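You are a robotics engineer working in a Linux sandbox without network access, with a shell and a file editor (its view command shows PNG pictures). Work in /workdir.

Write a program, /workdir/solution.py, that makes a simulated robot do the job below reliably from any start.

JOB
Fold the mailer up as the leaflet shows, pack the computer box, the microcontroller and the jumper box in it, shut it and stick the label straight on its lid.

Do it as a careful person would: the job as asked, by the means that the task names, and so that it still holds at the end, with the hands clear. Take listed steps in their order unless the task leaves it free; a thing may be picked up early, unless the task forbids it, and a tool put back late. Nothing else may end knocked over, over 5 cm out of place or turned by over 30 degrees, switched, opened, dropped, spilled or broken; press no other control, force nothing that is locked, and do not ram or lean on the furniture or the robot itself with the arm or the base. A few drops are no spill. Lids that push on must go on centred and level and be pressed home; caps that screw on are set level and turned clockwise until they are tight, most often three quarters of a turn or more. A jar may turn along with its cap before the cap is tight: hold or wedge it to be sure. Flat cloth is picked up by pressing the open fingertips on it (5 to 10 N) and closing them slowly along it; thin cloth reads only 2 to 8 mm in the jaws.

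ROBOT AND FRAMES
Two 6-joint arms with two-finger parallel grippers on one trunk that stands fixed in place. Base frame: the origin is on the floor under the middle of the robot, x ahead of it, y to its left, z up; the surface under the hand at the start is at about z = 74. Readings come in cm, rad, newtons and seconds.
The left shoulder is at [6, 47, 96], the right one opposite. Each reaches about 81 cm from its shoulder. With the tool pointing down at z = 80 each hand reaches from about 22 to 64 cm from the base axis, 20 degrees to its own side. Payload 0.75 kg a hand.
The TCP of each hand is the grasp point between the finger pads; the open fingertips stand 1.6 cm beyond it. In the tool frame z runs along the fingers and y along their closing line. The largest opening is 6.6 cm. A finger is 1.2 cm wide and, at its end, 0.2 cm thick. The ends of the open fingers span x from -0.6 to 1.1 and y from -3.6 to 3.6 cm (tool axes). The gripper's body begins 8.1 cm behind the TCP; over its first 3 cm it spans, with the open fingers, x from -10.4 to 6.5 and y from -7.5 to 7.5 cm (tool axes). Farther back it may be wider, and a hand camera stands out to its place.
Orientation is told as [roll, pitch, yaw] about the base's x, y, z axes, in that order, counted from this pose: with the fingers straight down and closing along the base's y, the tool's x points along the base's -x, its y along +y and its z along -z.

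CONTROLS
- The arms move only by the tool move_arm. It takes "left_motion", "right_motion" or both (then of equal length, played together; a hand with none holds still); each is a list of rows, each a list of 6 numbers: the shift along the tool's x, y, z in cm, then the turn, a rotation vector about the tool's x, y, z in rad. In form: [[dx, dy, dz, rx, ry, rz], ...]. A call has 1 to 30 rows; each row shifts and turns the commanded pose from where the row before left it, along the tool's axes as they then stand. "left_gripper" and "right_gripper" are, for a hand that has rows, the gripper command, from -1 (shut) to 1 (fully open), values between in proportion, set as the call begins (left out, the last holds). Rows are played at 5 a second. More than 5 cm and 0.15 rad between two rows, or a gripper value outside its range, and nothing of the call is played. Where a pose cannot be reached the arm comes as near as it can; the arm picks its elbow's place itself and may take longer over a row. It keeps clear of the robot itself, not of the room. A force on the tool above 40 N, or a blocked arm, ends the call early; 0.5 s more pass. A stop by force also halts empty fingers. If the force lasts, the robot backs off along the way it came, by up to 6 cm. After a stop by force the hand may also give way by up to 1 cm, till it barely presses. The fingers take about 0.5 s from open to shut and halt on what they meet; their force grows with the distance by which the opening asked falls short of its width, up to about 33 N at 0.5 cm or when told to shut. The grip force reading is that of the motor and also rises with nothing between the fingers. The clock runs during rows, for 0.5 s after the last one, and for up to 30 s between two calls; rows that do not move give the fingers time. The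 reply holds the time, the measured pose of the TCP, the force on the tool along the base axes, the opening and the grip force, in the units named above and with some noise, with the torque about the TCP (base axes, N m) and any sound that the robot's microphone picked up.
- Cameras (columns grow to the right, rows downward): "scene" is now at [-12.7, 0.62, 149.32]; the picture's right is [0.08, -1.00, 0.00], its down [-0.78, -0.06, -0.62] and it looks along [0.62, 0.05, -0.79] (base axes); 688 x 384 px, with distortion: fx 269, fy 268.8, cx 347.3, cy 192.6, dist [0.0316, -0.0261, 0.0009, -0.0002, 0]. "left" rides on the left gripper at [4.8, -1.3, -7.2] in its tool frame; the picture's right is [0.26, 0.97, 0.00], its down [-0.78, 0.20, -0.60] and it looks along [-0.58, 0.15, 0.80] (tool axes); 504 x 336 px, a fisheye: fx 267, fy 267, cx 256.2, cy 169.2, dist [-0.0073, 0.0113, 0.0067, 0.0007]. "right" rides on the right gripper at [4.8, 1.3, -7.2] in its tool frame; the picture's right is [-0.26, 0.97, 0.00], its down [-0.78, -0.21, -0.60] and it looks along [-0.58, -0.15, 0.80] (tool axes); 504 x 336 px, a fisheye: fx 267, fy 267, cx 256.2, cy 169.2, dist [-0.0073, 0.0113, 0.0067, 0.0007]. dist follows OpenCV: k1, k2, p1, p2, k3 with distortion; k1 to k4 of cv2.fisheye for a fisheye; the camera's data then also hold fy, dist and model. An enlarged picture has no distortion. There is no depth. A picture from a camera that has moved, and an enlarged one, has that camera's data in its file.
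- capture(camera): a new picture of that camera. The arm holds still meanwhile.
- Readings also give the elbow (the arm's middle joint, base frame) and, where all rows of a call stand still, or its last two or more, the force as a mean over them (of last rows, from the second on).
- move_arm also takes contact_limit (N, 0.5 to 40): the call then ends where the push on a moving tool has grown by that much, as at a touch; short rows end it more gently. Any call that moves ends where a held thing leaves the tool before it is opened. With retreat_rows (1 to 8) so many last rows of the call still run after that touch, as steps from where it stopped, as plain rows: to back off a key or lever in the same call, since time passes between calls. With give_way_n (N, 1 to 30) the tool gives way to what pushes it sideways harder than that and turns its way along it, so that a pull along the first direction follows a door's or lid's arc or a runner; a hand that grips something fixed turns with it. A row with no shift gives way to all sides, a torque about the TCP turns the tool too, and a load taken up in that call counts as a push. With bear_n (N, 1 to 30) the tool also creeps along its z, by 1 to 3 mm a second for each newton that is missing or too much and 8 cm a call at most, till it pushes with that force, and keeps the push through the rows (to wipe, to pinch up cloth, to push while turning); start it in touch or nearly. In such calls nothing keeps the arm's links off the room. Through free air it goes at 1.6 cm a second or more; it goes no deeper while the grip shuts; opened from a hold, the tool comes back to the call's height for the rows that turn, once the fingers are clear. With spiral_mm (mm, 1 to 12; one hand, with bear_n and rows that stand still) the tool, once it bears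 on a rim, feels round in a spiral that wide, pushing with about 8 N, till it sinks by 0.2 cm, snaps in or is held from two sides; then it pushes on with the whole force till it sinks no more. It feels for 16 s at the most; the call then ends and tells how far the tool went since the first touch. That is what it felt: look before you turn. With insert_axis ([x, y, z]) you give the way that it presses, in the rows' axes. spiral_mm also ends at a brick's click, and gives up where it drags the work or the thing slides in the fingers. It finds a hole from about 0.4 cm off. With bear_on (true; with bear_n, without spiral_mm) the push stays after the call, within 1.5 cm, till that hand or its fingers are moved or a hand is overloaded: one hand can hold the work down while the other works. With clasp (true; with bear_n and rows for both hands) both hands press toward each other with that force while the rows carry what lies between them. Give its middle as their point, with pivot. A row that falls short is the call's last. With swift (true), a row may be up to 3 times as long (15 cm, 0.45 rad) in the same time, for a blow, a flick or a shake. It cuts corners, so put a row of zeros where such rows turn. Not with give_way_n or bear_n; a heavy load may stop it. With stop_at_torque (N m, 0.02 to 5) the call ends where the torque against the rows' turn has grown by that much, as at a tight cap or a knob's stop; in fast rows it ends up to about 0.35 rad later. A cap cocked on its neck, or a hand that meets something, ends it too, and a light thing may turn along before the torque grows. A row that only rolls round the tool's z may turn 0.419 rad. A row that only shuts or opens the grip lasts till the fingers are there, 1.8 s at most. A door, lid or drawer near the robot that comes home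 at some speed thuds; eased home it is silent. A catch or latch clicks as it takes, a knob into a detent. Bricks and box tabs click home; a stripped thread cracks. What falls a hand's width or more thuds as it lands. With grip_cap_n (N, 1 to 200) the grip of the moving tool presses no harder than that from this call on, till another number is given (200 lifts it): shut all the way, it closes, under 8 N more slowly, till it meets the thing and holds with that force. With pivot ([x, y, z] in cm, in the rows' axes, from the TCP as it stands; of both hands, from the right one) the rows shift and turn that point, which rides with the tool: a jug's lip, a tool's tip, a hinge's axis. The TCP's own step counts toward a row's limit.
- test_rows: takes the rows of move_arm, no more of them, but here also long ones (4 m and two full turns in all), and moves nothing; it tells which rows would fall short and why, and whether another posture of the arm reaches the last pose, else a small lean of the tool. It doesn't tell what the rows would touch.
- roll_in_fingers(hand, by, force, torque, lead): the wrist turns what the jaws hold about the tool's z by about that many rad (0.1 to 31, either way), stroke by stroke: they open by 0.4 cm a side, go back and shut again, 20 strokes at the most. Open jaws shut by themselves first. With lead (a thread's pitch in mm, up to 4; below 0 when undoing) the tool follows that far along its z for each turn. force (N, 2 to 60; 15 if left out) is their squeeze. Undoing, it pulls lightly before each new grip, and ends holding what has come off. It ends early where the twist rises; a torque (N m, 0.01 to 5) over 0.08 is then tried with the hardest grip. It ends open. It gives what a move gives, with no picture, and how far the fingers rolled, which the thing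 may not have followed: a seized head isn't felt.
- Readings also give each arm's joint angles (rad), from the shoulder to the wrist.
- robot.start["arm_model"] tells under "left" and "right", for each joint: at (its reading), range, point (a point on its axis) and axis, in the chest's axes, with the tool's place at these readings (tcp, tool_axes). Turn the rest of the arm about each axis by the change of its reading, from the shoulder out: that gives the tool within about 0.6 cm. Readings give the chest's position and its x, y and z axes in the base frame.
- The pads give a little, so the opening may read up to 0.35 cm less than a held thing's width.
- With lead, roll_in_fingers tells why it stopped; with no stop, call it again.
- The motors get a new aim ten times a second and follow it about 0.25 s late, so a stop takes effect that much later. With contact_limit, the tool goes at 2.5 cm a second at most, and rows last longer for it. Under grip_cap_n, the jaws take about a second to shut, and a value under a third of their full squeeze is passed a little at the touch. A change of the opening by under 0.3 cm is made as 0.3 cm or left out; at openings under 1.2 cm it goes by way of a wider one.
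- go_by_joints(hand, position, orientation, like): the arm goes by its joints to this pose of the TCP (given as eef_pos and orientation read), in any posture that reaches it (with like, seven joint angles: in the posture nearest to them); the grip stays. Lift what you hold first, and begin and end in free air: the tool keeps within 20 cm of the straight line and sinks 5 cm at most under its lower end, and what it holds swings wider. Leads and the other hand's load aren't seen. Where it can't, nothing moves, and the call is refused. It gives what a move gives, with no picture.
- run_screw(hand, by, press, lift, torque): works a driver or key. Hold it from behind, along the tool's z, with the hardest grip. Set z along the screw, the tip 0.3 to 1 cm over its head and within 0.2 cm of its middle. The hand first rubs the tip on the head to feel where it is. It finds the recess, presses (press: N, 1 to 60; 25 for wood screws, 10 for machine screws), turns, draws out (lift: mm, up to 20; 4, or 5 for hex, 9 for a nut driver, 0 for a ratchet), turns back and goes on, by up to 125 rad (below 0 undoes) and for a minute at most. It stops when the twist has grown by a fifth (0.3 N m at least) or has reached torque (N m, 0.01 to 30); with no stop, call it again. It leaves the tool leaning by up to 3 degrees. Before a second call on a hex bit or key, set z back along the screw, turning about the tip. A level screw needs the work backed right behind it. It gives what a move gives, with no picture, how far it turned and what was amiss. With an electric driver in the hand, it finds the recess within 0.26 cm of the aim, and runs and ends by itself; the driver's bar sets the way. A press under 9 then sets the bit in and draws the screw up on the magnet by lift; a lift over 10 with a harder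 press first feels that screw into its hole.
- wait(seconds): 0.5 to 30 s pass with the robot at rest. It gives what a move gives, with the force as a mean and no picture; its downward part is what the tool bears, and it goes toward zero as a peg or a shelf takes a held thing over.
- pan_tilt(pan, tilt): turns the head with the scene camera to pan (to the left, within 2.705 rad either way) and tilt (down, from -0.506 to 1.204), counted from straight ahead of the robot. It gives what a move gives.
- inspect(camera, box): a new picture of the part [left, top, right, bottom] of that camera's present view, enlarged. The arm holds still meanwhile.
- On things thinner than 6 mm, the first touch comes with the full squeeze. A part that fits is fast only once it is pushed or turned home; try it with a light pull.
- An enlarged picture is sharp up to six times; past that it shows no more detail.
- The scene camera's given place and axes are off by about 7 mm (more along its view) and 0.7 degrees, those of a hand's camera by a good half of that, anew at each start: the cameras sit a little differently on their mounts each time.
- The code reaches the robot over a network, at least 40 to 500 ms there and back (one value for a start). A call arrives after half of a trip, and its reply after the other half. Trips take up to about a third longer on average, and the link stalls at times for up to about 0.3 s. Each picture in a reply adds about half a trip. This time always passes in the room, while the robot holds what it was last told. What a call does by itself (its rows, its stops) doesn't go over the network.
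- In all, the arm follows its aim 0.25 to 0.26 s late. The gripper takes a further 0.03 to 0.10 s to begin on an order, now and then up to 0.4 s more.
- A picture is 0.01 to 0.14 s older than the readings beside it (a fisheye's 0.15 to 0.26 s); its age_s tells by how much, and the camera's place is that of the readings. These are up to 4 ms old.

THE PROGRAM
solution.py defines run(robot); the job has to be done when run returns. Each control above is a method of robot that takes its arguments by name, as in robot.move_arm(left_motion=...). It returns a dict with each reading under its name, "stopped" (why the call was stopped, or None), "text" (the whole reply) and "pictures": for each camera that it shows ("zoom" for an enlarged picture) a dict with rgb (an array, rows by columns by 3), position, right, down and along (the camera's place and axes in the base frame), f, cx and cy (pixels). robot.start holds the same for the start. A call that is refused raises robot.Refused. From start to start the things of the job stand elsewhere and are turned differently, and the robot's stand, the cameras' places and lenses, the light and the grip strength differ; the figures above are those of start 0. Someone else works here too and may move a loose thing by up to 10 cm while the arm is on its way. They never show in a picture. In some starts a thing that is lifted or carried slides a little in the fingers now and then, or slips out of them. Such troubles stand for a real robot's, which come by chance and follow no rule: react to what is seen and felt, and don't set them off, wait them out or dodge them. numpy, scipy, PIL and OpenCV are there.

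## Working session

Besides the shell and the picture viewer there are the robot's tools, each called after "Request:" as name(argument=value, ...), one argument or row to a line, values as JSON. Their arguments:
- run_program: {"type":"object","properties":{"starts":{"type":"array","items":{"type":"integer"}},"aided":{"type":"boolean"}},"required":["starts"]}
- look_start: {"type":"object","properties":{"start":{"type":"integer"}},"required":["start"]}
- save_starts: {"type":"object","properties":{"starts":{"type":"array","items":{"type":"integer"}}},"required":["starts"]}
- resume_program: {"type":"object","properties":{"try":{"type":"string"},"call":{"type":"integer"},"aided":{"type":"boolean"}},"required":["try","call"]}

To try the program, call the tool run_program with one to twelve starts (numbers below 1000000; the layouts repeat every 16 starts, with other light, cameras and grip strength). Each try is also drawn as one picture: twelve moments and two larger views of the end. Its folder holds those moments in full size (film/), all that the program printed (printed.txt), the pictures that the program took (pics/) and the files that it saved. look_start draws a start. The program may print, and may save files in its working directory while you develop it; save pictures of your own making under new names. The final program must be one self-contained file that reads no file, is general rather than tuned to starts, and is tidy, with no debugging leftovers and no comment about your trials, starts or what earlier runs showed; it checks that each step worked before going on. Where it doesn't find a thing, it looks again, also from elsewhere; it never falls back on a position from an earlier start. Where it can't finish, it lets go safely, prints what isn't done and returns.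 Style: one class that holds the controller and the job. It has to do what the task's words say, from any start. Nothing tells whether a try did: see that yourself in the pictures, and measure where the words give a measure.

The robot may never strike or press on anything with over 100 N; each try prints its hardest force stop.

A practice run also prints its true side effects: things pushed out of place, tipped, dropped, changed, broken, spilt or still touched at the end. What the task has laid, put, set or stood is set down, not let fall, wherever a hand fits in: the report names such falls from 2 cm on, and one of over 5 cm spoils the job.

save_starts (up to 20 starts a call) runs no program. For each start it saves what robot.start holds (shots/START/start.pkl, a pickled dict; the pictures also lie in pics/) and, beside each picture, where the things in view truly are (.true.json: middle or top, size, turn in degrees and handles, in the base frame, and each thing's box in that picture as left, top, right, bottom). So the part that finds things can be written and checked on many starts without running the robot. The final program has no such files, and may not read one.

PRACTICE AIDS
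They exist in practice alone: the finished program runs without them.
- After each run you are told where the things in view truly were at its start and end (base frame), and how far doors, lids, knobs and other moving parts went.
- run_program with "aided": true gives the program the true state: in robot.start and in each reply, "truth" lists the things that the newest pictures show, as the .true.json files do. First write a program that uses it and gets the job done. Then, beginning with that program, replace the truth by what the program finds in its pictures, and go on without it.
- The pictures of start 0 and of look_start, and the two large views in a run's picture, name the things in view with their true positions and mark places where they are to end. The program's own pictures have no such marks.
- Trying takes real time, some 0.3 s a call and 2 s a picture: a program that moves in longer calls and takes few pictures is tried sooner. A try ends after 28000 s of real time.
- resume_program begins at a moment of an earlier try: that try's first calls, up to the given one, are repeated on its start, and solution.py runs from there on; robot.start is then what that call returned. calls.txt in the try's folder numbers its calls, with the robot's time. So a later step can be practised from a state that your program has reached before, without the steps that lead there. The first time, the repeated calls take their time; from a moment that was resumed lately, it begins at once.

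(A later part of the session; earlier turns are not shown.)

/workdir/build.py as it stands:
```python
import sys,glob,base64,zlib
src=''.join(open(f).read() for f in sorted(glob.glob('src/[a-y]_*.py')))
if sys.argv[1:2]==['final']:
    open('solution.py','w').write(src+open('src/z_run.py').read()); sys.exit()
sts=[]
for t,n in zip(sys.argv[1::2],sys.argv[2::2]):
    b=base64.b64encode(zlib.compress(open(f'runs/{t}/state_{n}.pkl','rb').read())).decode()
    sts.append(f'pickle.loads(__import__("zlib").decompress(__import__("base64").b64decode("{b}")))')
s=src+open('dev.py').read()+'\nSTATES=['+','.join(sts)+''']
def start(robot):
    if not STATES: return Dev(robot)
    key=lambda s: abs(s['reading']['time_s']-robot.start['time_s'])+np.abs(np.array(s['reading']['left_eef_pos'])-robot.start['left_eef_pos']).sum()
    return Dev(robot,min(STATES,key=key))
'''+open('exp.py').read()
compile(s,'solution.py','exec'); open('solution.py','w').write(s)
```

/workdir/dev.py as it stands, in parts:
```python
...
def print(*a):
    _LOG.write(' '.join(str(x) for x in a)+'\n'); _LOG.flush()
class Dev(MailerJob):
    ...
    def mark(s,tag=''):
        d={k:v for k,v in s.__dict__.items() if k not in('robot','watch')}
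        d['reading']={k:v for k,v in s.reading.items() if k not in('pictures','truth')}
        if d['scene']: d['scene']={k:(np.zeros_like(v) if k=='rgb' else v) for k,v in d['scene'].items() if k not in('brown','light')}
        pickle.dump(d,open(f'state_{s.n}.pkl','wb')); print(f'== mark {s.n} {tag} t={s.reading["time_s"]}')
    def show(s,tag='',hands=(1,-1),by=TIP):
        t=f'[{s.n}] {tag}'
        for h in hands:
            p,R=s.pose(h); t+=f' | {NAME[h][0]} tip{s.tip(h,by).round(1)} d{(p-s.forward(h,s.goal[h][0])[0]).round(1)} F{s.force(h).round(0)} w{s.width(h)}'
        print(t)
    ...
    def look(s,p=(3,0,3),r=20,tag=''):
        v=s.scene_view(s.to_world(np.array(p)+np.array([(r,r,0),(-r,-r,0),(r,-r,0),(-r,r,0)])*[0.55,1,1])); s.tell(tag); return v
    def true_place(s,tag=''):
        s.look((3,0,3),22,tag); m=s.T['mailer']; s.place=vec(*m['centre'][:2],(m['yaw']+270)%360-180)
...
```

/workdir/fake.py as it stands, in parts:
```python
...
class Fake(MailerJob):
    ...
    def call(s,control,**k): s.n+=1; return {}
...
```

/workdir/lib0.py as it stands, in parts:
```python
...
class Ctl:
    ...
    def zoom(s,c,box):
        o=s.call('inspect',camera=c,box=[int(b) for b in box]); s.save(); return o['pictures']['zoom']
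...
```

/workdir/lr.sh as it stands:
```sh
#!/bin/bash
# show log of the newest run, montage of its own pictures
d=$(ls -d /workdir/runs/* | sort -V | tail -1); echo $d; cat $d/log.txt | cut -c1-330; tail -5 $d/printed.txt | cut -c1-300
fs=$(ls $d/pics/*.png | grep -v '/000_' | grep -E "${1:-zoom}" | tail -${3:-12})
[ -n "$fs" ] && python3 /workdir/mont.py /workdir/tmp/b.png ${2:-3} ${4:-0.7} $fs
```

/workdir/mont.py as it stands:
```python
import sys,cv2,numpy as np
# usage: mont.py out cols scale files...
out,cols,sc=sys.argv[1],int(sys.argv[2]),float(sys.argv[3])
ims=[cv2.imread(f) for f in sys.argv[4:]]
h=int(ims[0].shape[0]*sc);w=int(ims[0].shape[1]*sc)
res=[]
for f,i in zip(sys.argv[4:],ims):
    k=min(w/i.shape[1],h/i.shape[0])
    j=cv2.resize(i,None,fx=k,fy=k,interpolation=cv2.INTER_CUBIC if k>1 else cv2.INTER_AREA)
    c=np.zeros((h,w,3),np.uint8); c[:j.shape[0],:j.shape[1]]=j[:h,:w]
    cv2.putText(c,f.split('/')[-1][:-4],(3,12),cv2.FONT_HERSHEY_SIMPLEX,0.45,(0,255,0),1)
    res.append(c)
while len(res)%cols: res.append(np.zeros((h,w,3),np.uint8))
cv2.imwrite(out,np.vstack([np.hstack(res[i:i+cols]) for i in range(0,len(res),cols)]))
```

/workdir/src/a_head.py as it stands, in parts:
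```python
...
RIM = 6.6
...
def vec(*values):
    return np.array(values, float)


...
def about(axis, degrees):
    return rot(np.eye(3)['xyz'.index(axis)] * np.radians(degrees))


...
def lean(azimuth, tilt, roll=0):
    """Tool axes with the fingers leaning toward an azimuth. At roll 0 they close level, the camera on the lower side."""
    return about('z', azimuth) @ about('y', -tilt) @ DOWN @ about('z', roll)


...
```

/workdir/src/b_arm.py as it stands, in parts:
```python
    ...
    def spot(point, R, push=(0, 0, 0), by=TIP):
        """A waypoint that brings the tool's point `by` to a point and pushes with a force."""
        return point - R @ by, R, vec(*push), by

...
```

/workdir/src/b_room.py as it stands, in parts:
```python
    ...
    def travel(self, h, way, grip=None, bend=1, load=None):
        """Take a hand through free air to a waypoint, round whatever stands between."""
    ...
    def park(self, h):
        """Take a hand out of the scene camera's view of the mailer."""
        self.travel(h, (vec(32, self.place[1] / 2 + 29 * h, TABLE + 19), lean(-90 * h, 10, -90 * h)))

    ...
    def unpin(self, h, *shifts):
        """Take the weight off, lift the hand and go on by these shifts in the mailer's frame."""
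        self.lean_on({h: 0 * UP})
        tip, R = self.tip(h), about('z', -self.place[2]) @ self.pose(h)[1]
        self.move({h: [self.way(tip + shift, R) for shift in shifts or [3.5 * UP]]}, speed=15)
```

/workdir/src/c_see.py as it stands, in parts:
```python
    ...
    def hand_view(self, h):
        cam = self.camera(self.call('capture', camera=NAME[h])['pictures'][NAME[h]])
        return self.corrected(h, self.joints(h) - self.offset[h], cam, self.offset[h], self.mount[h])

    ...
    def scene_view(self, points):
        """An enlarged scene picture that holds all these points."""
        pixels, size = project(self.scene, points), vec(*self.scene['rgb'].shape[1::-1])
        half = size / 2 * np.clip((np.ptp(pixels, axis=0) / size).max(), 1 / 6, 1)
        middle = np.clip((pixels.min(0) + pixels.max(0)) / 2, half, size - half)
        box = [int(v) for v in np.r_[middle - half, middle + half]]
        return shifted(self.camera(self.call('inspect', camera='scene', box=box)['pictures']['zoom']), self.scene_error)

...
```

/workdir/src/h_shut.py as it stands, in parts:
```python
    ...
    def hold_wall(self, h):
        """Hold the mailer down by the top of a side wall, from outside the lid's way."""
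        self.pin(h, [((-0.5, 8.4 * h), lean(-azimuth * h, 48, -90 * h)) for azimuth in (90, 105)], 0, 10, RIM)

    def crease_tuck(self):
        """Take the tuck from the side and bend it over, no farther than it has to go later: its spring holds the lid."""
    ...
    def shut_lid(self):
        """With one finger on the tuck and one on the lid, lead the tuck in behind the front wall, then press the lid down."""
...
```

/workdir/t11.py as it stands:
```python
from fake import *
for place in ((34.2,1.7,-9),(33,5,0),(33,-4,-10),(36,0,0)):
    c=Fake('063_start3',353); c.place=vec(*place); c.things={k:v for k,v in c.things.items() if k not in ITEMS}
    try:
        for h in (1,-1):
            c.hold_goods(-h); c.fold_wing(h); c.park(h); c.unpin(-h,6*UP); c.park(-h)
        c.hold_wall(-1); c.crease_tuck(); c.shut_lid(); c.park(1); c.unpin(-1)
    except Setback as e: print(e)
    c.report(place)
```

Request:
resume_program(
  try="065_start3",
  call=370,
  aided=true,
)

```text
start 3: the program ran to its end; ended at 806 s after 78 calls; force stops 0; side effects: none; picture: runs/066_start3/film.png
truly, at the start (base frame, cm): mailer middle [34.5, -0.3, 74.1], turned -94.0 degrees; computer box middle [49.2, 21.6, 74.8], turned -86.0 degrees; mailer inside top [34.9, -0.3, 74.3], turned -94.0 degrees; microcontroller middle [29.3, -25.9, 74.8], turned 1.0 degrees; jumper box middle [62.8, 24.2, 74.8], turned -38.0 degrees; label middle [47.9, -23.3, 81.6], turned -80.0 degrees; mailer left wall top middle [35.7, 15.2, 74.1], turned to 0.0 degrees (shut 90.0, open 0.0); mailer left outer wall middle [35.4, 11.7, 74.1], turned to -0.0 degrees (shut 90.0, open 0.0); mailer left inner wall middle [35.9, 18.6, 74.1], turned to 0.0 degrees (shut 90.0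, open 0.0); mailer left back ear middle [44.0, 10.0, 74.1], turned to 0.0 degrees (shut 90.0, open 0.0); mailer left front ear middle [26.7, 11.4, 74.1], turned to -0.0 degrees (shut 90.0, open 0.0); mailer right inner wall middle [33.1, -19.1, 74.1], turned to 0.0 degrees (shut 90.0, open 0.0); mailer right wall top middle [33.4, -15.7, 74.1], turned to 0.0 degrees (shut 90.0, open 0.0); mailer right outer wall middle [33.6, -12.2, 74.1], turned to -0.0 degrees (shut 90.0, open 0.0); mailer left lid wing middle [52.7, 8.4, 74.1], turned to 0.0 degrees (shut 90.0, open 0.0); mailer back wall middle [43.3, -0.9, 74.1], turned to -0.0 degrees (shut 90.0, open 0.0)
truly, at the end (base frame, cm): mailer middle [38.6, 1.3, 74.1], turned -97.0 degrees; computer box middle [38.9, 3.5, 75.1], turned -8.0 degrees; mailer inside top [39.0, 1.2, 74.3], turned -97.0 degrees; microcontroller middle [37.6, -2.8, 75.1], turned 174.0 degrees; jumper box middle [39.1, 3.3, 76.8], turned -6.0 degrees; label middle [47.9, -23.3, 81.6], turned -80.0 degrees; white frame sheet middle [38.5, 37.0, 75.4], turned -92.0 degrees; red thumb nut middle [42.5, -42.8, 79.3], turned -90.0 degrees; sheet rest middle [44.0, 37.0, 74.6], turned -90.0 degrees; mailer left lid wing middle [39.2, 9.0, 81.6], turned to 88.2 degrees (shut 90.0, open 0.0); mailer right wall top middle [37.5, -7.2, 80.4], turned to 93.0 degrees (shut 90.0, open 0.0); mailer left wall top middle [39.6, 9.7, 80.4], turned to 92.0 degrees (shut 90.0, open 0.0); mailer right lid wing middle [37.3, -6.0, 81.6], turned to 97.6 degrees (shut 90.0, open 0.0); brass thumb nut middle [33.5, 49.2, 75.4], turned 90.0 degrees; brown spacer sheet middle [49.5, 37.0, 75.4], turned -91.0 degrees; mailer right outer wall middle [37.5, -7.5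, 77.3], turned to 89.6 degrees (shut 90.0, open 0.0)
truly, parts that move: mailer left wall top turns from 90 (shut) to 0 (open) degrees: 0 at the start, 0 to 92.3 on the way, 92 at the end; mailer left outer wall turns from 90 (shut) to 0 (open) degrees: -0 at the start, -0 to 89.6 on the way, 89.6 at the end; mailer left inner wall turns from 90 (shut) to 0 (open) degrees: 0 at the start, 0 to 87.3 on the way, 87.3 at the end; mailer left back ear turns from 90 (shut) to 0 (open) degrees: 0 at the start, 0 to 89.5 on the way, 89.5 at the end; mailer left front ear turns from 90 (shut) to 0 (open) degrees: -0 at the start, -0 to 89.5 on the way, 89.5 at the end; mailer right inner wall turns from 90 (shut) to 0 (open) degrees: 0 at the start, 0 to 91.6 on the way, 86.3 at the end; mailer right wall top turns from 90 (shut) to 0 (open) degrees: 0 at the start, 0 to 94.2 on the way, 93 at the end; mailer right outer wall turns from 90 (shut) to 0 (open) degrees: -0 at the start, -0 to 90.5 on the way, 89.6 at the end
```

```bash
cd /workdir; ./lr.sh zoom 4 24 0.5
```

```text
/workdir/runs/066_start3
[375] pin | l tip[-1.6  2.6  3.5] d[-0.   0.  -0.1] F[ 2. -3. 18.] w0.0 | r tip[  2.2 -29.7  17.4] d[-0.1 -0.1 -0. ] F[-1. -0.  1.] w0.0
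[377] fold_wing:997 | r tip[  9.2 -11.8  10.9] d[-0.  -0.1 -0.1] F[-4. -3.  0.] w0.0
       M [34.2, 1.7] -9.0  {}
[379] fold_wing:998 | r tip[ 5.8 -4.7 11.4] d[ 1.4 -0.9  0.2] F[-6. -3.  3.] w0.0
       M [34.2, 1.7] -9.0  {'Rlid wing': 162, 'lid': -5}
[382] fold_wing:1000 | r tip[  2.8 -12.4  11.3] d[0.  0.1 0.1] F[ 3.  3. -4.] w0.0
       M [34.2, 1.7] -9.0  {'Rlid wing': 98}
       M [34.2, 1.7] -9.0  {}
== mark 388 wing t=683.4
[406] pin | l tip[-6.9 27.2 17.2] d[-0.1  0.1 -0.2] F[-1. -0.  0.] w0.0 | r tip[-0.9 -8.4  6.5] d[-0.3 -0.2 -0. ] F[2. 2. 5.] w0.0
       M [34.4, 2.1] -9.0  {'Rinner': 86, 'Rwall top': 93}
[409] crease_tuck:976 | l tip[ 6.2  5.2 21.7] d[-0.2 -0.2  0.1] F[-4.  3.  0.] w4.0
       M [34.4, 2.1] -9.0  {}
[411] crease_tuck:977 | l tip[ 6.3  5.1 21.8] d[-0.2 -0.3  0.1] F[-3.  2.  1.] w0.16
       M [34.4, 2.1] -9.0  {'lid': 0}
[413] crease_tuck:978 | l tip[ 2.   5.2 17.1] d[-0.2 -0.2  0.2] F[-3.  3.  4.] w0.2
       M [38.9, 1.2] -9.0 6 {'lid': 12, 'tuck flap': 81}
[415] crease_tuck:979 | l tip[ 3.2  5.4 20.5] d[0.1 0.  0.2] F[ 1.  0. -1.] w0.16
       M [37.8, 1.6] -9.0 4 {'lid': 8, 'tuck flap': 38}
[417] crease_tuck:980 | l tip[ 3.2  5.4 20.5] d[ 0.  -0.   0.2] F[-1. -0. -3.] w2.48
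       M [37.6, 1.8] -8.0  {'lid': 4}
[419] crease_tuck:981 | l tip[ 3.1 11.3 20.5] d[-0.  -0.1  0.2] F[ 4. -2. -4.] w2.48
       M [37.6, 1.8] -8.0  {}
       M [37.6, 1.8] -8.0  {}
== mark 421 tuck t=724.2
[423] shut_lid:1023 | l tip[ 4.  -0.3 21. ] d[-0.1 -0.3  0. ] F[ 8. -6. -1.] w5.96
       M [37.6, 1.8] -8.0  {'lid': 1}
[425] shut_lid:1024 | l tip[ 0.  -0.1 17.1] d[-0.1 -0.   0.8] F[ 6. -4.  4.] w6.0
       M [37.6, 1.8] -8.0  {'lid': 17, 'tuck flap': 71}
[427] shut_lid:1025 | l tip[-0.2 -0.1 16.6] d[-0.  -0.2  0.5] F[ 6. -3.  3.] w4.72
       M [38.0, 1.6] -8.0  {'lid': 21, 'tuck flap': 74}
[429] shut_lid:1026 | l tip[-3.8 -0.1 10.7] d[-0.  -0.1  0.2] F[ 2. -2.  1.] w4.72
       M [39.6, 1.2] -8.0  {'lid': 60, 'tuck flap': 56}
[431] shut_lid:1027 | l tip[-4.3  0.1  8. ] d[ 0.1  0.1 -0. ] F[-1.  0.  3.] w4.72
       M [40.0, 1.2] -8.0  {'lid': 73, 'tuck flap': 52}
[433] shut_lid:1028 | l tip[-4.3 -0.   6.7] d[ 0.3 -0.1  0.1] F[ 1. -2.  4.] w4.72
       M [40.1, 1.2] -8.0  {'lid': 80, 'tuck flap': 50}
[435] shut_lid:1029 | l tip[-3.  -0.   8.9] d[ 0.1 -0.  -0.1] F[-2.  4.  0.] w4.72
       M [38.6, 1.2] -7.0  {'lid': 75, 'tuck flap': 40}
[437] shut_lid:1030 | l tip[-3.4  0.   6.8] d[0.  0.  0.2] F[-3.  5. 12.] w4.72
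       M [38.6, 1.3] -7.0  {'lid': 87, 'tuck flap': 28}
[440] shut_lid:1032 | l tip[-3.2 -0.1 12.2] d[ 0.  -0.1  0.2] F[ 0.  0. -3.] w4.72
       M [38.6, 1.2] -7.0  {'lid': 60, 'tuck flap': 33}
       M [38.6, 1.3] -7.0  {}
== mark 446 shut t=774.9
       M [38.6, 1.3] -7.0  {}
```

View /workdir/tmp/b.png

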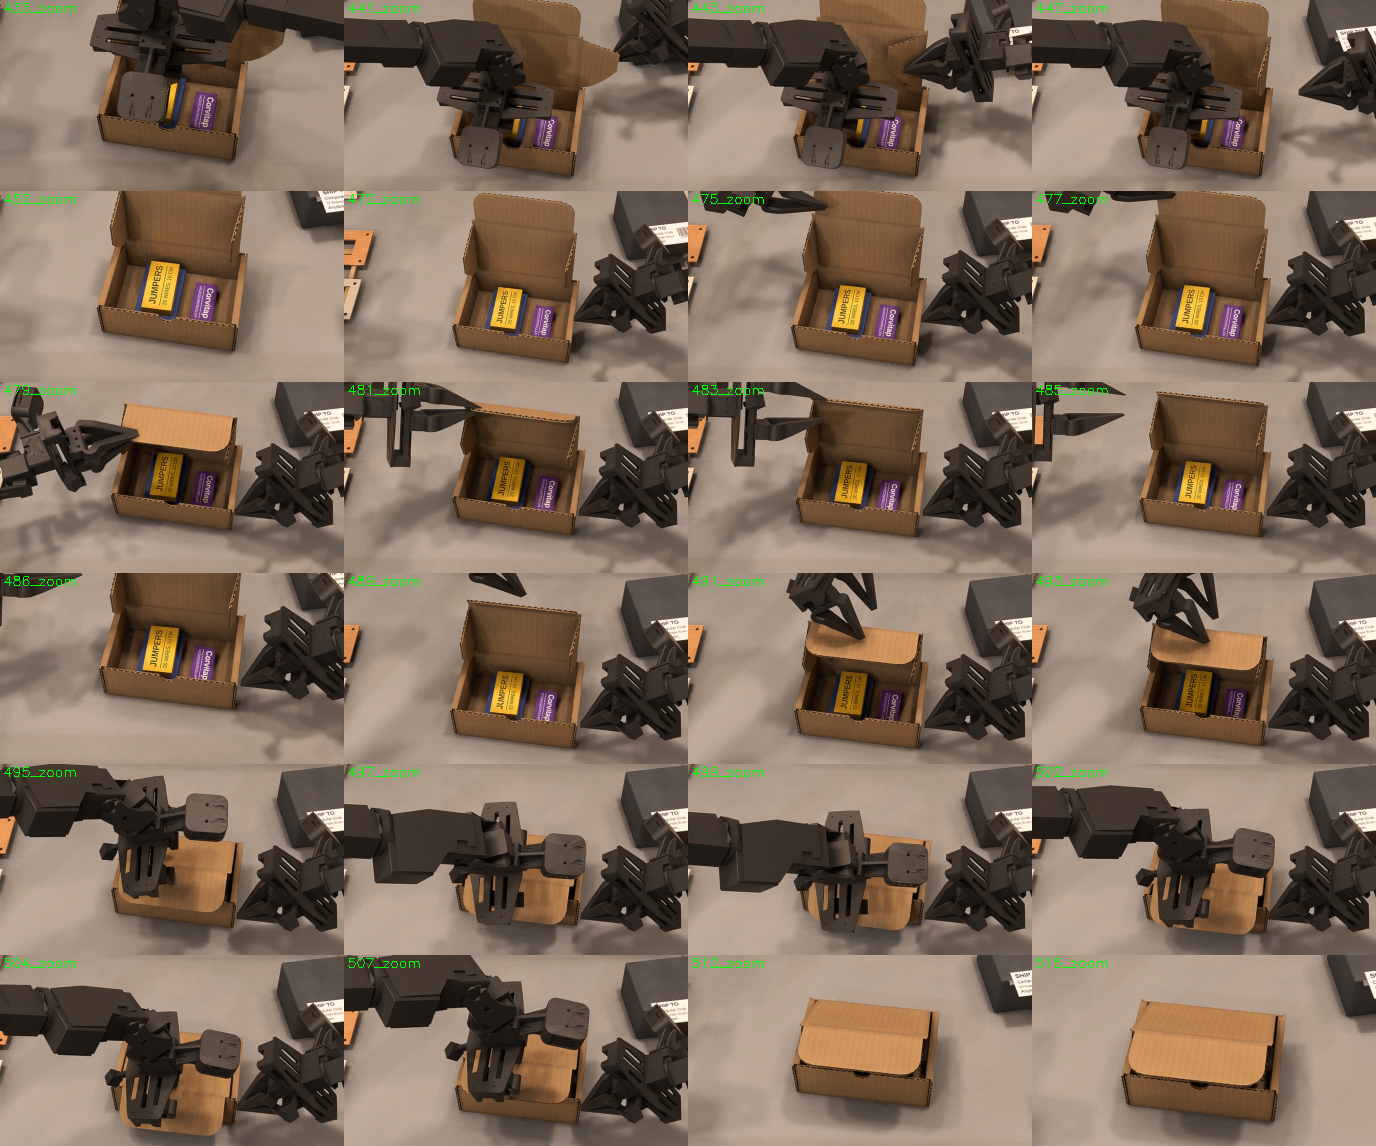

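```bash
cd /workdir; sed -n '383,407p' runs/066_start3/calls.txt | cut -c1-200; head -3 runs/066_start3/calls.txt | cut -c1-200; tail -3 runs/066_start3/calls.txt | cut -c1-200
```

```text
383 670.2 s inspect
384 673.5 s move_arm
385 674.8 s move_arm
386 675.8 s move_arm
387 683.4 s move_arm
388 683.5 s inspect
389 686.4 s move_arm
390 687.4 s move_arm
391 688.2 s move_arm
392 689.4 s move_arm
393 690.7 s move_arm
394 692.1 s move_arm
395 692.9 s move_arm
396 695.7 s move_arm
397 696.7 s move_arm
398 697.9 s move_arm
399 699.0 s move_arm
400 700.4 s move_arm
401 701.8 s move_arm
402 702.9 s move_arm
403 703.9 s move_arm
404 704.9 s move_arm
405 706.0 s move_arm
406 707.4 s move_arm
407 707.5 s inspect
1 1.4 s go_by_joints
2 2.6 s go_by_joints
3 3.8 s pan_tilt
446 775.0 s inspect
447 805.6 s wait
448 805.6 s inspect
```

```bash
cd /workdir; python3 - <<'E'
import cv2,numpy as np,glob
a=[cv2.imread(f'runs/066_start3/pics/{n}_zoom.png') for n in (472,479)]+[cv2.imread(sorted(glob.glob('runs/064_start3/pics/*zoom.png'))[-1])]
cv2.imwrite('tmp/a.png',np.hstack([cv2.resize(x[150:350,380:600],None,fx=2.2,fy=2.2,interpolation=cv2.INTER_CUBIC) for x in a]))
E
ls runs/066_start3/film runs/066_start3/pics | head -40; cat runs/066_start3/printed.txt | tail -5
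```

```text
runs/066_start3/film:
00_594s.png
01_626s.png
02_626s.png
03_668s.png
04_668s.png
05_704s.png
06_704s.png
07_742s.png
08_742s.png
09_806s.png
10_806s.png
11_806s.png

runs/066_start3/pics:
433_zoom.json
433_zoom.png
441_zoom.json
441_zoom.png
443_zoom.json
443_zoom.png
447_zoom.json
447_zoom.png
452_zoom.json
452_zoom.png
472_zoom.json
472_zoom.png
475_zoom.json
475_zoom.png
477_zoom.json
477_zoom.png
479_zoom.json
479_zoom.png
481_zoom.json
481_zoom.png
483_zoom.json
483_zoom.png
485_zoom.json
485_zoom.png
486_zoom.json
```

View /workdir/tmp/a.png

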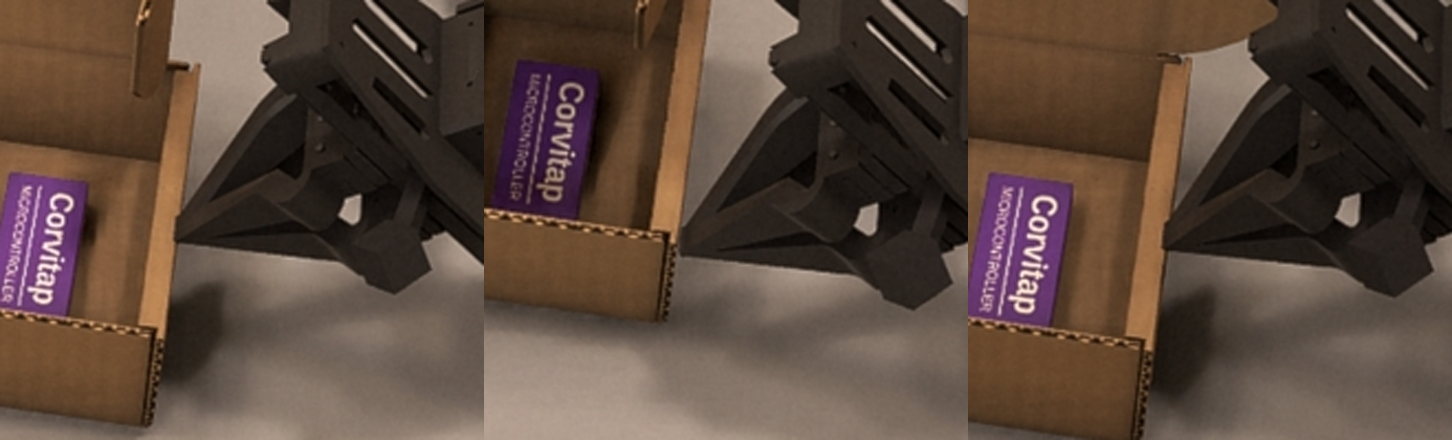

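```bash
cd /workdir; python3 - <<'E'
s=open('/workdir/src/h_shut.py').read()
s=s.replace("[((-0.5, 8.4 * h), lean(-azimuth * h, 48, -90 * h)) for azimuth in (90, 105)], 0, 10, RIM)","[((-0.5, 7.9 * h), lean(-90 * h, tilt, -90 * h)) for tilt in (56, 48)], 0, 14, RIM)")
open('/workdir/src/h_shut.py','w').write(s)
E
cat > exp.py <<'E'
@guarded
def run(c):
    c.watch=('crease_tuck','fold_wing','shut_lid','pin')
    c.hold_wall(-1); c.show('pin'); c.look((3,0,10),24)
    c.crease_tuck(); c.true_place(); c.mark('tuck')
    c.shut_lid(); c.park(1); c.unpin(-1); c.park(-1); c.true_place(); c.mark('shut'); c.call('wait',seconds=30); c.look()
E
python3 t11.py;python3 build.py 066_start3 388
```

```text
-- (34.2, 1.7, -9) calls 51 rows 397
   travel:480<pin:502 h-1 [("('wing', -1)", 0.8)]
-- (33, 5, 0) calls 51 rows 394
   travel:480<pin:502 h-1 [("('wing', -1)", 0.8)]
-- (33, -4, -10) calls 51 rows 399
   travel:480<pin:502 h-1 [("('wing', -1)", 0.8)]
-- (36, 0, 0) calls 51 rows 389
   travel:480<pin:502 h-1 [("('wing', -1)", 0.8)]
```

Request:
resume_program(
  try="066_start3",
  call=388,
  aided=true,
)

```text
start 3: the program ran to its end; ended at 789 s after 48 calls; force stops 0; side effects: none; picture: runs/067_start3/film.png
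truly, at the start (base frame, cm): mailer middle [34.5, -0.3, 74.1], turned -94.0 degrees; computer box middle [49.2, 21.6, 74.8], turned -86.0 degrees; mailer inside top [34.9, -0.3, 74.3], turned -94.0 degrees; microcontroller middle [29.3, -25.9, 74.8], turned 1.0 degrees; jumper box middle [62.8, 24.2, 74.8], turned -38.0 degrees; label middle [47.9, -23.3, 81.6], turned -80.0 degrees; mailer left wall top middle [35.7, 15.2, 74.1], turned to 0.0 degrees (shut 90.0, open 0.0); mailer left outer wall middle [35.4, 11.7, 74.1], turned to -0.0 degrees (shut 90.0, open 0.0); mailer left inner wall middle [35.9, 18.6, 74.1], turned to 0.0 degrees (shut 90.0, open 0.0); mailer left back ear middle [44.0, 10.0, 74.1], turned to 0.0 degrees (shut 90.0, open 0.0); mailer left front ear middle [26.7, 11.4, 74.1], turned to -0.0 degrees (shut 90.0, open 0.0); mailer right inner wall middle [33.1, -19.1, 74.1], turned to 0.0 degrees (shut 90.0, open 0.0); mailer right wall top middle [33.4, -15.7, 74.1], turned to 0.0 degrees (shut 90.0, open 0.0); mailer right outer wall middle [33.6, -12.2, 74.1], turned to -0.0 degrees (shut 90.0, open 0.0); mailer left lid wing middle [52.7, 8.4, 74.1], turned to 0.0 degrees (shut 90.0, open 0.0); mailer back wall middle [43.3, -0.9, 74.1], turned to -0.0 degrees (shut 90.0, open 0.0)
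truly, at the end (base frame, cm): mailer middle [34.3, 1.5, 74.1], turned -100.0 degrees; computer box middle [35.2, 3.6, 75.1], turned -10.0 degrees; mailer inside top [34.7, 1.5, 74.3], turned -100.0 degrees; microcontroller middle [33.7, -2.3, 75.1], turned 170.0 degrees; jumper box middle [35.5, 3.5, 76.8], turned -9.0 degrees; label middle [47.9, -23.3, 81.6], turned -80.0 degrees; white frame sheet middle [38.5, 37.0, 75.4], turned -92.0 degrees; red thumb nut middle [42.5, -42.8, 79.3], turned -90.0 degrees; sheet rest middle [44.0, 37.0, 74.6], turned -90.0 degrees; mailer left wall top middle [35.8, 9.9, 80.4], turned to 91.6 degrees (shut 90.0, open 0.0); mailer right wall top middle [32.9, -6.9, 80.4], turned to 93.6 degrees (shut 90.0, open 0.0); mailer left front ear middle [32.6, 10.5, 77.2], turned to 89.5 degrees (shut 90.0, open 0.0); mailer left outer wall middle [35.8, 10.2, 77.3], turned to 89.6 degrees (shut 90.0, open 0.0); brass thumb nut middle [33.5, 49.2, 75.4], turned 90.0 degrees; mailer left lid wing middle [35.7, 9.1, 77.9], turned to 89.0 degrees (shut 90.0, open 0.0); mailer left inner wall middle [35.7, 9.5, 77.3], turned to 87.8 degrees (shut 90.0, open 0.0)
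truly, parts that move: mailer left wall top turns from 90 (shut) to 0 (open) degrees: 0 at the start, 0 to 92.2 on the way, 91.6 at the end; mailer left outer wall turns from 90 (shut) to 0 (open) degrees: -0 at the start, -0 to 89.6 on the way, 89.6 at the end; mailer left inner wall turns from 90 (shut) to 0 (open) degrees: 0 at the start, 0 to 87.8 on the way, 87.8 at the end; mailer left back ear turns from 90 (shut) to 0 (open) degrees: 0 at the start, 0 to 89.5 on the way, 89.5 at the end; mailer left front ear turns from 90 (shut) to 0 (open) degrees: -0 at the start, -0 to 89.5 on the way, 89.5 at the end; mailer right inner wall turns from 90 (shut) to 0 (open) degrees: 0 at the start, 0 to 91.6 on the way, 85.8 at the end; mailer right wall top turns from 90 (shut) to 0 (open) degrees: 0 at the start, 0 to 94.8 on the way, 93.6 at the end; mailer right outer wall turns from 90 (shut) to 0 (open) degrees: -0 at the start, -0 to 90.4 on the way, 89.6 at the end
```

```bash
cd /workdir; ./lr.sh zoom 4 16 0.5
```

```text
/workdir/runs/067_start3
[390] pin:504 | r tip[-0.5 -7.9  7.8] d[0. 0. 0.] F[-1. -2.  4.] w0.0
       M [34.2, 1.7] -9.0  {}
[392] pin:505 | r tip[-0.7 -7.9  6.7] d[-0.2  0.  -0.1] F[-2. -2.  5.] w0.0
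       M [34.2, 1.7] -9.0  {}
[394] pin | l tip[-6.7 27.2 17.3] d[ 0.1  0.1 -0.1] F[-1. -0.  1.] w0.0 | r tip[-0.7 -7.9  6.4] d[ 0.   0.  -0.3] F[-1. -1. 15.] w0.0
       M [34.2, 1.5] -9.0  {'Rinner': 86, 'Rwall top': 95}
[397] crease_tuck:976 | l tip[ 6.3  5.1 21.5] d[-0.2 -0.3 -0.1] F[-5.  2.  0.] w4.0
       M [34.2, 1.5] -9.0  {}
[399] crease_tuck:977 | l tip[ 6.4  5.  21.6] d[-0.1 -0.4 -0.1] F[-4.  2.  0.] w0.2
       M [34.2, 1.5] -9.0  {'tuck flap': 2}
[401] crease_tuck:978 | l tip[ 1.6  5.1 16.7] d[-0.5 -0.2 -0.2] F[-3.  4.  3.] w0.2
       M [34.3, 1.5] -9.0  {'lid': 3, 'tuck flap': 96}
[403] crease_tuck:979 | l tip[ 2.9  5.2 19.8] d[-0.3 -0.1 -0.4] F[-0. -1. -1.] w0.16
       M [34.3, 1.5] -10.0  {'lid': 2, 'tuck flap': 48}
[405] crease_tuck:980 | l tip[ 3.2  5.4 20.3] d[ 0. -0.  0.] F[-0. -0. -4.] w2.48
       M [34.3, 1.5] -10.0  {}
[407] crease_tuck:981 | l tip[ 3.  11.2 20.5] d[-0.1 -0.2  0.2] F[ 3. -2. -3.] w2.48
       M [34.3, 1.5] -10.0  {'back': 90}
       M [34.3, 1.5] -10.0  {}
== mark 409 tuck t=707.0
[411] shut_lid:1023 | l tip[ 3.9 -0.1 21.1] d[-0.1 -0.1  0.1] F[ 8. -6. -0.] w5.96
       M [34.3, 1.5] -10.0  {}
[413] shut_lid:1024 | l tip[ 0.2  0.  16.9] d[ 0.1 -0.   0.5] F[ 6. -4.  2.] w6.0
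       M [34.3, 1.5] -10.0  {'lid': 12, 'tuck flap': 86}
[415] shut_lid:1025 | l tip[-0.1 -0.  16.3] d[ 0.2 -0.   0.2] F[ 4. -4.  3.] w4.72
       M [34.3, 1.5] -10.0  {'lid': 14, 'tuck flap': 91}
[417] shut_lid:1026 | l tip[-3.9 -0.1 10.8] d[-0.1 -0.1  0.3] F[-2.  0.  4.] w4.72
       M [34.3, 1.5] -10.0  {'lid': 44, 'tuck flap': 106}
[419] shut_lid:1027 | l tip[-4.4 -0.1  8.1] d[-0.1 -0.1  0.1] F[-2.  2.  5.] w4.76
       M [34.3, 1.5] -10.0  {'lid': 59, 'tuck flap': 108}
[421] shut_lid:1028 | l tip[-4.8 -0.2  6.7] d[-0.2 -0.2  0.1] F[-2.  0.  7.] w4.76
       M [34.3, 1.5] -10.0  {'lid': 71, 'tuck flap': 104}
[423] shut_lid:1029 | l tip[-2.8 -0.   9.1] d[ 0.3 -0.1  0.1] F[-1.  4.  3.] w4.72
       M [34.3, 1.5] -10.0  {'front': 89}
[425] shut_lid:1030 | l tip[-3.4  0.2  6.1] d[ 0.   0.2 -0.5] F[ 1. -1.  3.] w4.72
       M [34.3, 1.5] -10.0  {'lid': 91, 'tuck flap': 88}
[428] shut_lid:1032 | l tip[-3.2 -0.2 12. ] d[-0.  -0.1  0.1] F[ 1. -0. -3.] w4.68
       M [34.3, 1.5] -10.0  {}
       M [34.3, 1.5] -10.0  {}
== mark 434 shut t=758.0
       M [34.3, 1.5] -10.0  {}
```

View /workdir/tmp/b.png

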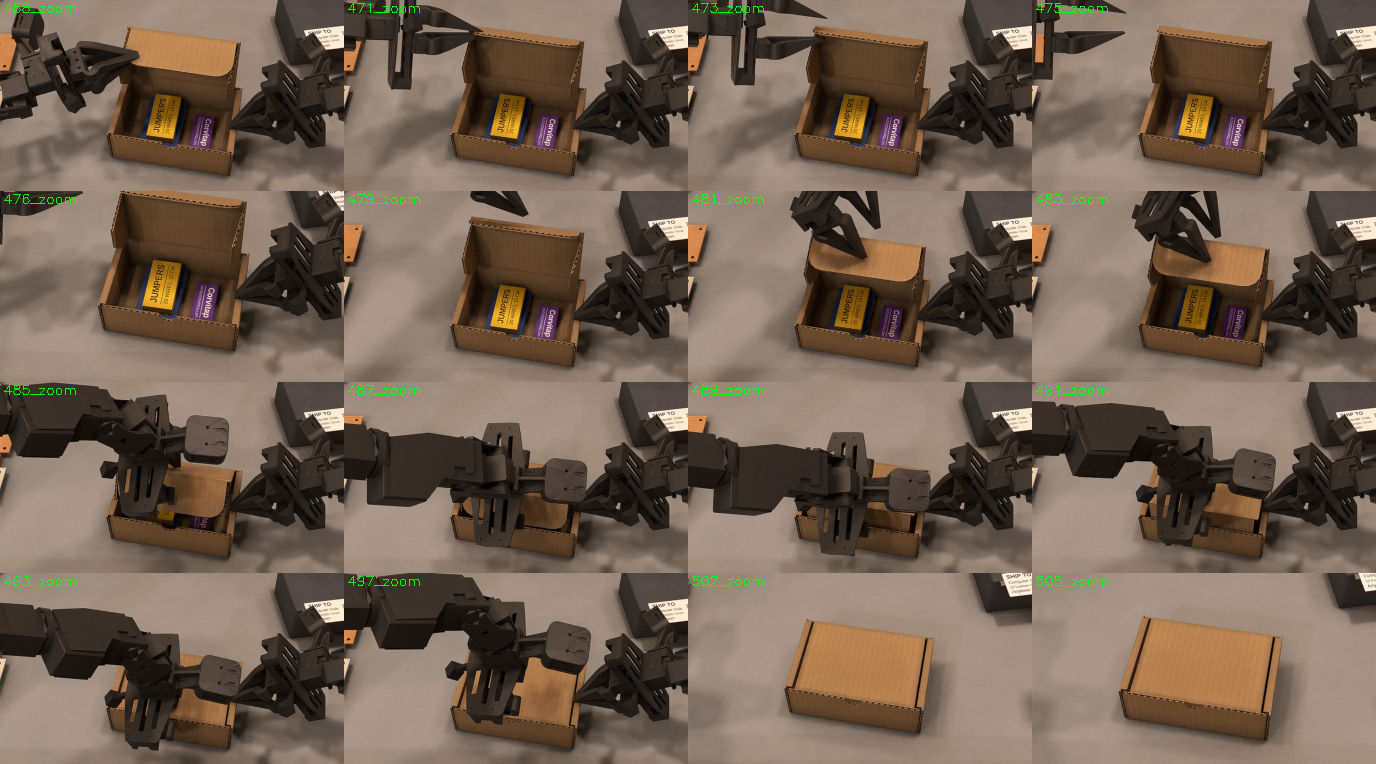

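```bash
cd /workdir
python3 - <<'E'
import pickle
s=pickle.load(open('/workdir/runs/067_start3/state_434.pkl','rb'))
for k,v in s['T'].items():
    if 'lid' in k or 'tuck' in k or 'label' in k or 'feed' in k: print({a:b for a,b in v.items() if a!='box'})
E
ls runs/*/pics/*zoom.png | head -20
```

```text
{'name': 'label', 'centre': [47.9, -23.3, 81.6], 'size': [8.8, 4.4, 0.0], 'yaw': -80.0, 'tilt': 0, 'foot_top_z': [81.5, 81.6], 'n': 434}
{'name': 'mailer left lid wing', 'centre': [35.7, 9.1, 77.9], 'handles': [[34.7, 9.3, 75.6]], 'moves': 'turns', 'axis': [-0.98, 0.17, -0.04], 'pivot': [35.8, 9.1, 80.2], 'now': 89.0, 'shut_open': [90.0, 0.0], 'n': 434}
{'name': 'label feeder', 'centre': [53.9, -22.2, 77.7], 'size': [12.0, 11.8, 7.5], 'yaw': -80.0, 'tilt': 0, 'foot_top_z': [74.0, 81.5], 'n': 14}
{'name': 'mailer right lid wing', 'centre': [33.2, -5.8, 77.9], 'handles': [[32.2, -5.3, 75.6]], 'moves': 'turns', 'axis': [0.98, -0.17, 0.04], 'pivot': [33.2, -6.1, 80.2], 'now': 97.8, 'shut_open': [90.0, 0.0], 'n': 432}
{'name': 'mailer lid', 'centre': [34.4, 1.5, 80.2], 'moves': 'turns', 'axis': [-0.17, -0.99, 0.0], 'pivot': [39.8, 0.6, 80.4], 'now': 91.2, 'shut_open': [90.0, 0.0], 'n': 432}
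{'name': 'mailer tuck flap', 'centre': [29.0, 2.4, 77.2], 'handles': [[29.0, 2.4, 75.2]], 'moves': 'turns', 'axis': [-0.17, -0.99, 0.0], 'pivot': [29.0, 2.4, 80.0], 'now': 88.4, 'shut_open': [90.0, 0.0], 'n': 432}
{'name': 'battery case lid', 'centre': [42.5, -49.0, 79.7], 'size': [15.0, 8.4, 2.8], 'yaw': -90.0, 'tilt': 0, 'foot_top_z': [78.3, 81.1], 'n': 340}
runs/003_start0/pics/004_zoom.png
runs/003_start0/pics/005_zoom.png
runs/003_start0/pics/006_zoom.png
runs/003_start0/pics/007_zoom.png
runs/003_start0/pics/008_zoom.png
runs/003_start0/pics/009_zoom.png
runs/003_start0/pics/010_zoom.png
runs/004_start0/pics/011_zoom.png
runs/004_start0/pics/015_zoom.png
runs/004_start0/pics/018_zoom.png
runs/005_start3/pics/004_zoom.png
runs/005_start3/pics/005_zoom.png
runs/005_start3/pics/006_zoom.png
runs/005_start3/pics/007_zoom.png
runs/005_start3/pics/008_zoom.png
runs/005_start3/pics/010_zoom.png
runs/005_start3/pics/011_zoom.png
runs/005_start3/pics/014_zoom.png
runs/005_start3/pics/015_zoom.png
runs/005_start3/pics/017_zoom.png
```

```bash
cd /workdir; cat > exp.py <<'E'
@guarded
def run(c):
    x,y,z,yaw=c.things['label']; L=vec(x,y,z); Q=about('z',yaw+90)
    c.scene_view(L+np.array([(9,9,0),(-5,-9,-7)])); c.scene_view(vec(68,0,88)+np.array([(0,16,9),(0,-16,-9)]))
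    for d,R in (((-7,0,3),lean(0,45,180)),((-7,0,-1),lean(0,75,180)),((-1,-10,1),lean(90,60,90)),((-1,-10,-1),lean(90,80,90)),((-2,0,6),lean(0,0,0))):
        try: c.travel(-1,c.spot(L+Q@d,Q@R),6.6); c.hand_view(-1)
        except Setback as e: print(e)
E
python3 build.py 067_start3 434
```

```text
(no output)
```

Request:
resume_program(
  try="067_start3",
  call=434,
  aided=true,
)

```text
start 3: the program ran to its end; ended at 786 s after 18 calls; force stops 7, the hardest at 51 N; side effects: none; picture: runs/068_start3/film.png
truly, at the start (base frame, cm): mailer middle [34.5, -0.3, 74.1], turned -94.0 degrees; computer box middle [49.2, 21.6, 74.8], turned -86.0 degrees; mailer inside top [34.9, -0.3, 74.3], turned -94.0 degrees; microcontroller middle [29.3, -25.9, 74.8], turned 1.0 degrees; jumper box middle [62.8, 24.2, 74.8], turned -38.0 degrees; label middle [47.9, -23.3, 81.6], turned -80.0 degrees; mailer left wall top middle [35.7, 15.2, 74.1], turned to 0.0 degrees (shut 90.0, open 0.0); mailer left outer wall middle [35.4, 11.7, 74.1], turned to -0.0 degrees (shut 90.0, open 0.0); mailer left inner wall middle [35.9, 18.6, 74.1], turned to 0.0 degrees (shut 90.0, open 0.0); mailer left back ear middle [44.0, 10.0, 74.1], turned to 0.0 degrees (shut 90.0, open 0.0); mailer left front ear middle [26.7, 11.4, 74.1], turned to -0.0 degrees (shut 90.0, open 0.0); mailer right inner wall middle [33.1, -19.1, 74.1], turned to 0.0 degrees (shut 90.0, open 0.0); mailer right wall top middle [33.4, -15.7, 74.1], turned to 0.0 degrees (shut 90.0, open 0.0); mailer right outer wall middle [33.6, -12.2, 74.1], turned to -0.0 degrees (shut 90.0, open 0.0); mailer left lid wing middle [52.7, 8.4, 74.1], turned to 0.0 degrees (shut 90.0, open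 0.0); mailer back wall middle [43.3, -0.9, 74.1], turned to -0.0 degrees (shut 90.0, open 0.0)
truly, at the end (base frame, cm): mailer middle [34.3, 1.5, 74.1], turned -100.0 degrees; computer box middle [35.2, 3.6, 75.1], turned -10.0 degrees; mailer inside top [34.7, 1.5, 74.3], turned -100.0 degrees; microcontroller middle [33.7, -2.3, 75.1], turned 170.0 degrees; jumper box middle [35.5, 3.5, 76.8], turned -9.0 degrees; label middle [47.9, -23.3, 81.6], turned -80.0 degrees; label feeder middle [53.9, -22.2, 77.7], turned -80.0 degrees; scorched cell middle [52.0, -35.0, 75.9], turned -90.0 degrees; white frame sheet middle [38.5, 37.0, 75.4], turned -92.0 degrees; red thumb nut middle [43.9, -41.9, 79.3], turned -92.0 degrees; cell middle [52.0, -40.0, 75.9], turned -90.0 degrees; mailer right back ear middle [35.9, -7.4, 77.1], turned to 89.5 degrees (shut 90.0, open 0.0); mailer right wall top middle [32.9, -6.9, 80.4], turned to 93.6 degrees (shut 90.0, open 0.0); sheet rest middle [44.0, 37.0, 74.6], turned -90.0 degrees; mailer left wall top middle [35.8, 9.9, 80.4], turned to 91.6 degrees (shut 90.0, open 0.0); mailer right outer wall middle [32.8, -7.2, 77.3], turned to 89.6 degrees (shut 90.0, open 0.0)
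truly, parts that move: mailer left wall top turns from 90 (shut) to 0 (open) degrees: 0 at the start, 0 to 92.1 on the way, 91.6 at the end; mailer left outer wall turns from 90 (shut) to 0 (open) degrees: -0 at the start, -0 to 89.6 on the way, 89.6 at the end; mailer left inner wall turns from 90 (shut) to 0 (open) degrees: 0 at the start, 0 to 87.8 on the way, 87.8 at the end; mailer left back ear turns from 90 (shut) to 0 (open) degrees: 0 at the start, 0 to 0 on the way, 0 at the end; mailer left front ear turns from 90 (shut) to 0 (open) degrees: -0 at the start, -0 to 89.5 on the way, 89.5 at the end; mailer right inner wall turns from 90 (shut) to 0 (open) degrees: 0 at the start, 0 to 91.6 on the way, 85.8 at the end; mailer right wall top turns from 90 (shut) to 0 (open) degrees: 0 at the start, 0 to 94.8 on the way, 93.6 at the end; mailer right outer wall turns from 90 (shut) to 0 (open) degrees: -0 at the start, -0 to 90.4 on the way, 89.6 at the end
```

```bash
cd /workdir; ./lr.sh 'zoom|right' 2 8 1
```

```text
/workdir/runs/068_start3
   NOTE 439 travel:480 ['stopped in row 7 (right hand): the force on the tool passed its limit at 40 N (the readings are from after the stop); the commanded pose is now the measured one']
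   NOTE 441 travel:483 ['stopped in row 2 (right hand): the force on the tool passed its limit at 51 N (the readings are from after the stop); the commanded pose is now the measured one']
   NOTE 442 travel:490 ['stopped in row 2 (right hand): the force on the tool passed its limit at 46 N (the readings are from after the stop); the commanded pose is now the measured one']
   NOTE 444 travel:480 ['stopped in row 23 (right hand): the force on the tool passed its limit at 46 N (the readings are from after the stop); the commanded pose is now the measured one']
   NOTE 446 travel:483 ['stopped in row 7 (right hand): the force on the tool passed its limit at 49 N (the readings are from after the stop); the commanded pose is now the measured one']
the right hand did not get to [ 49.1 -34.6  83.3]
   NOTE 447 travel:480 ['stopped in row 5 (right hand): the force on the tool passed its limit at 45 N (the readings are from after the stop); the commanded pose is now the measured one']
   NOTE 449 travel:483 ['stopped in row 4 (right hand): the force on the tool passed its limit at 43 N (the readings are from after the stop); the commanded pose is now the measured one']
the right hand did not get to [ 49.2 -34.8  80.8]
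```

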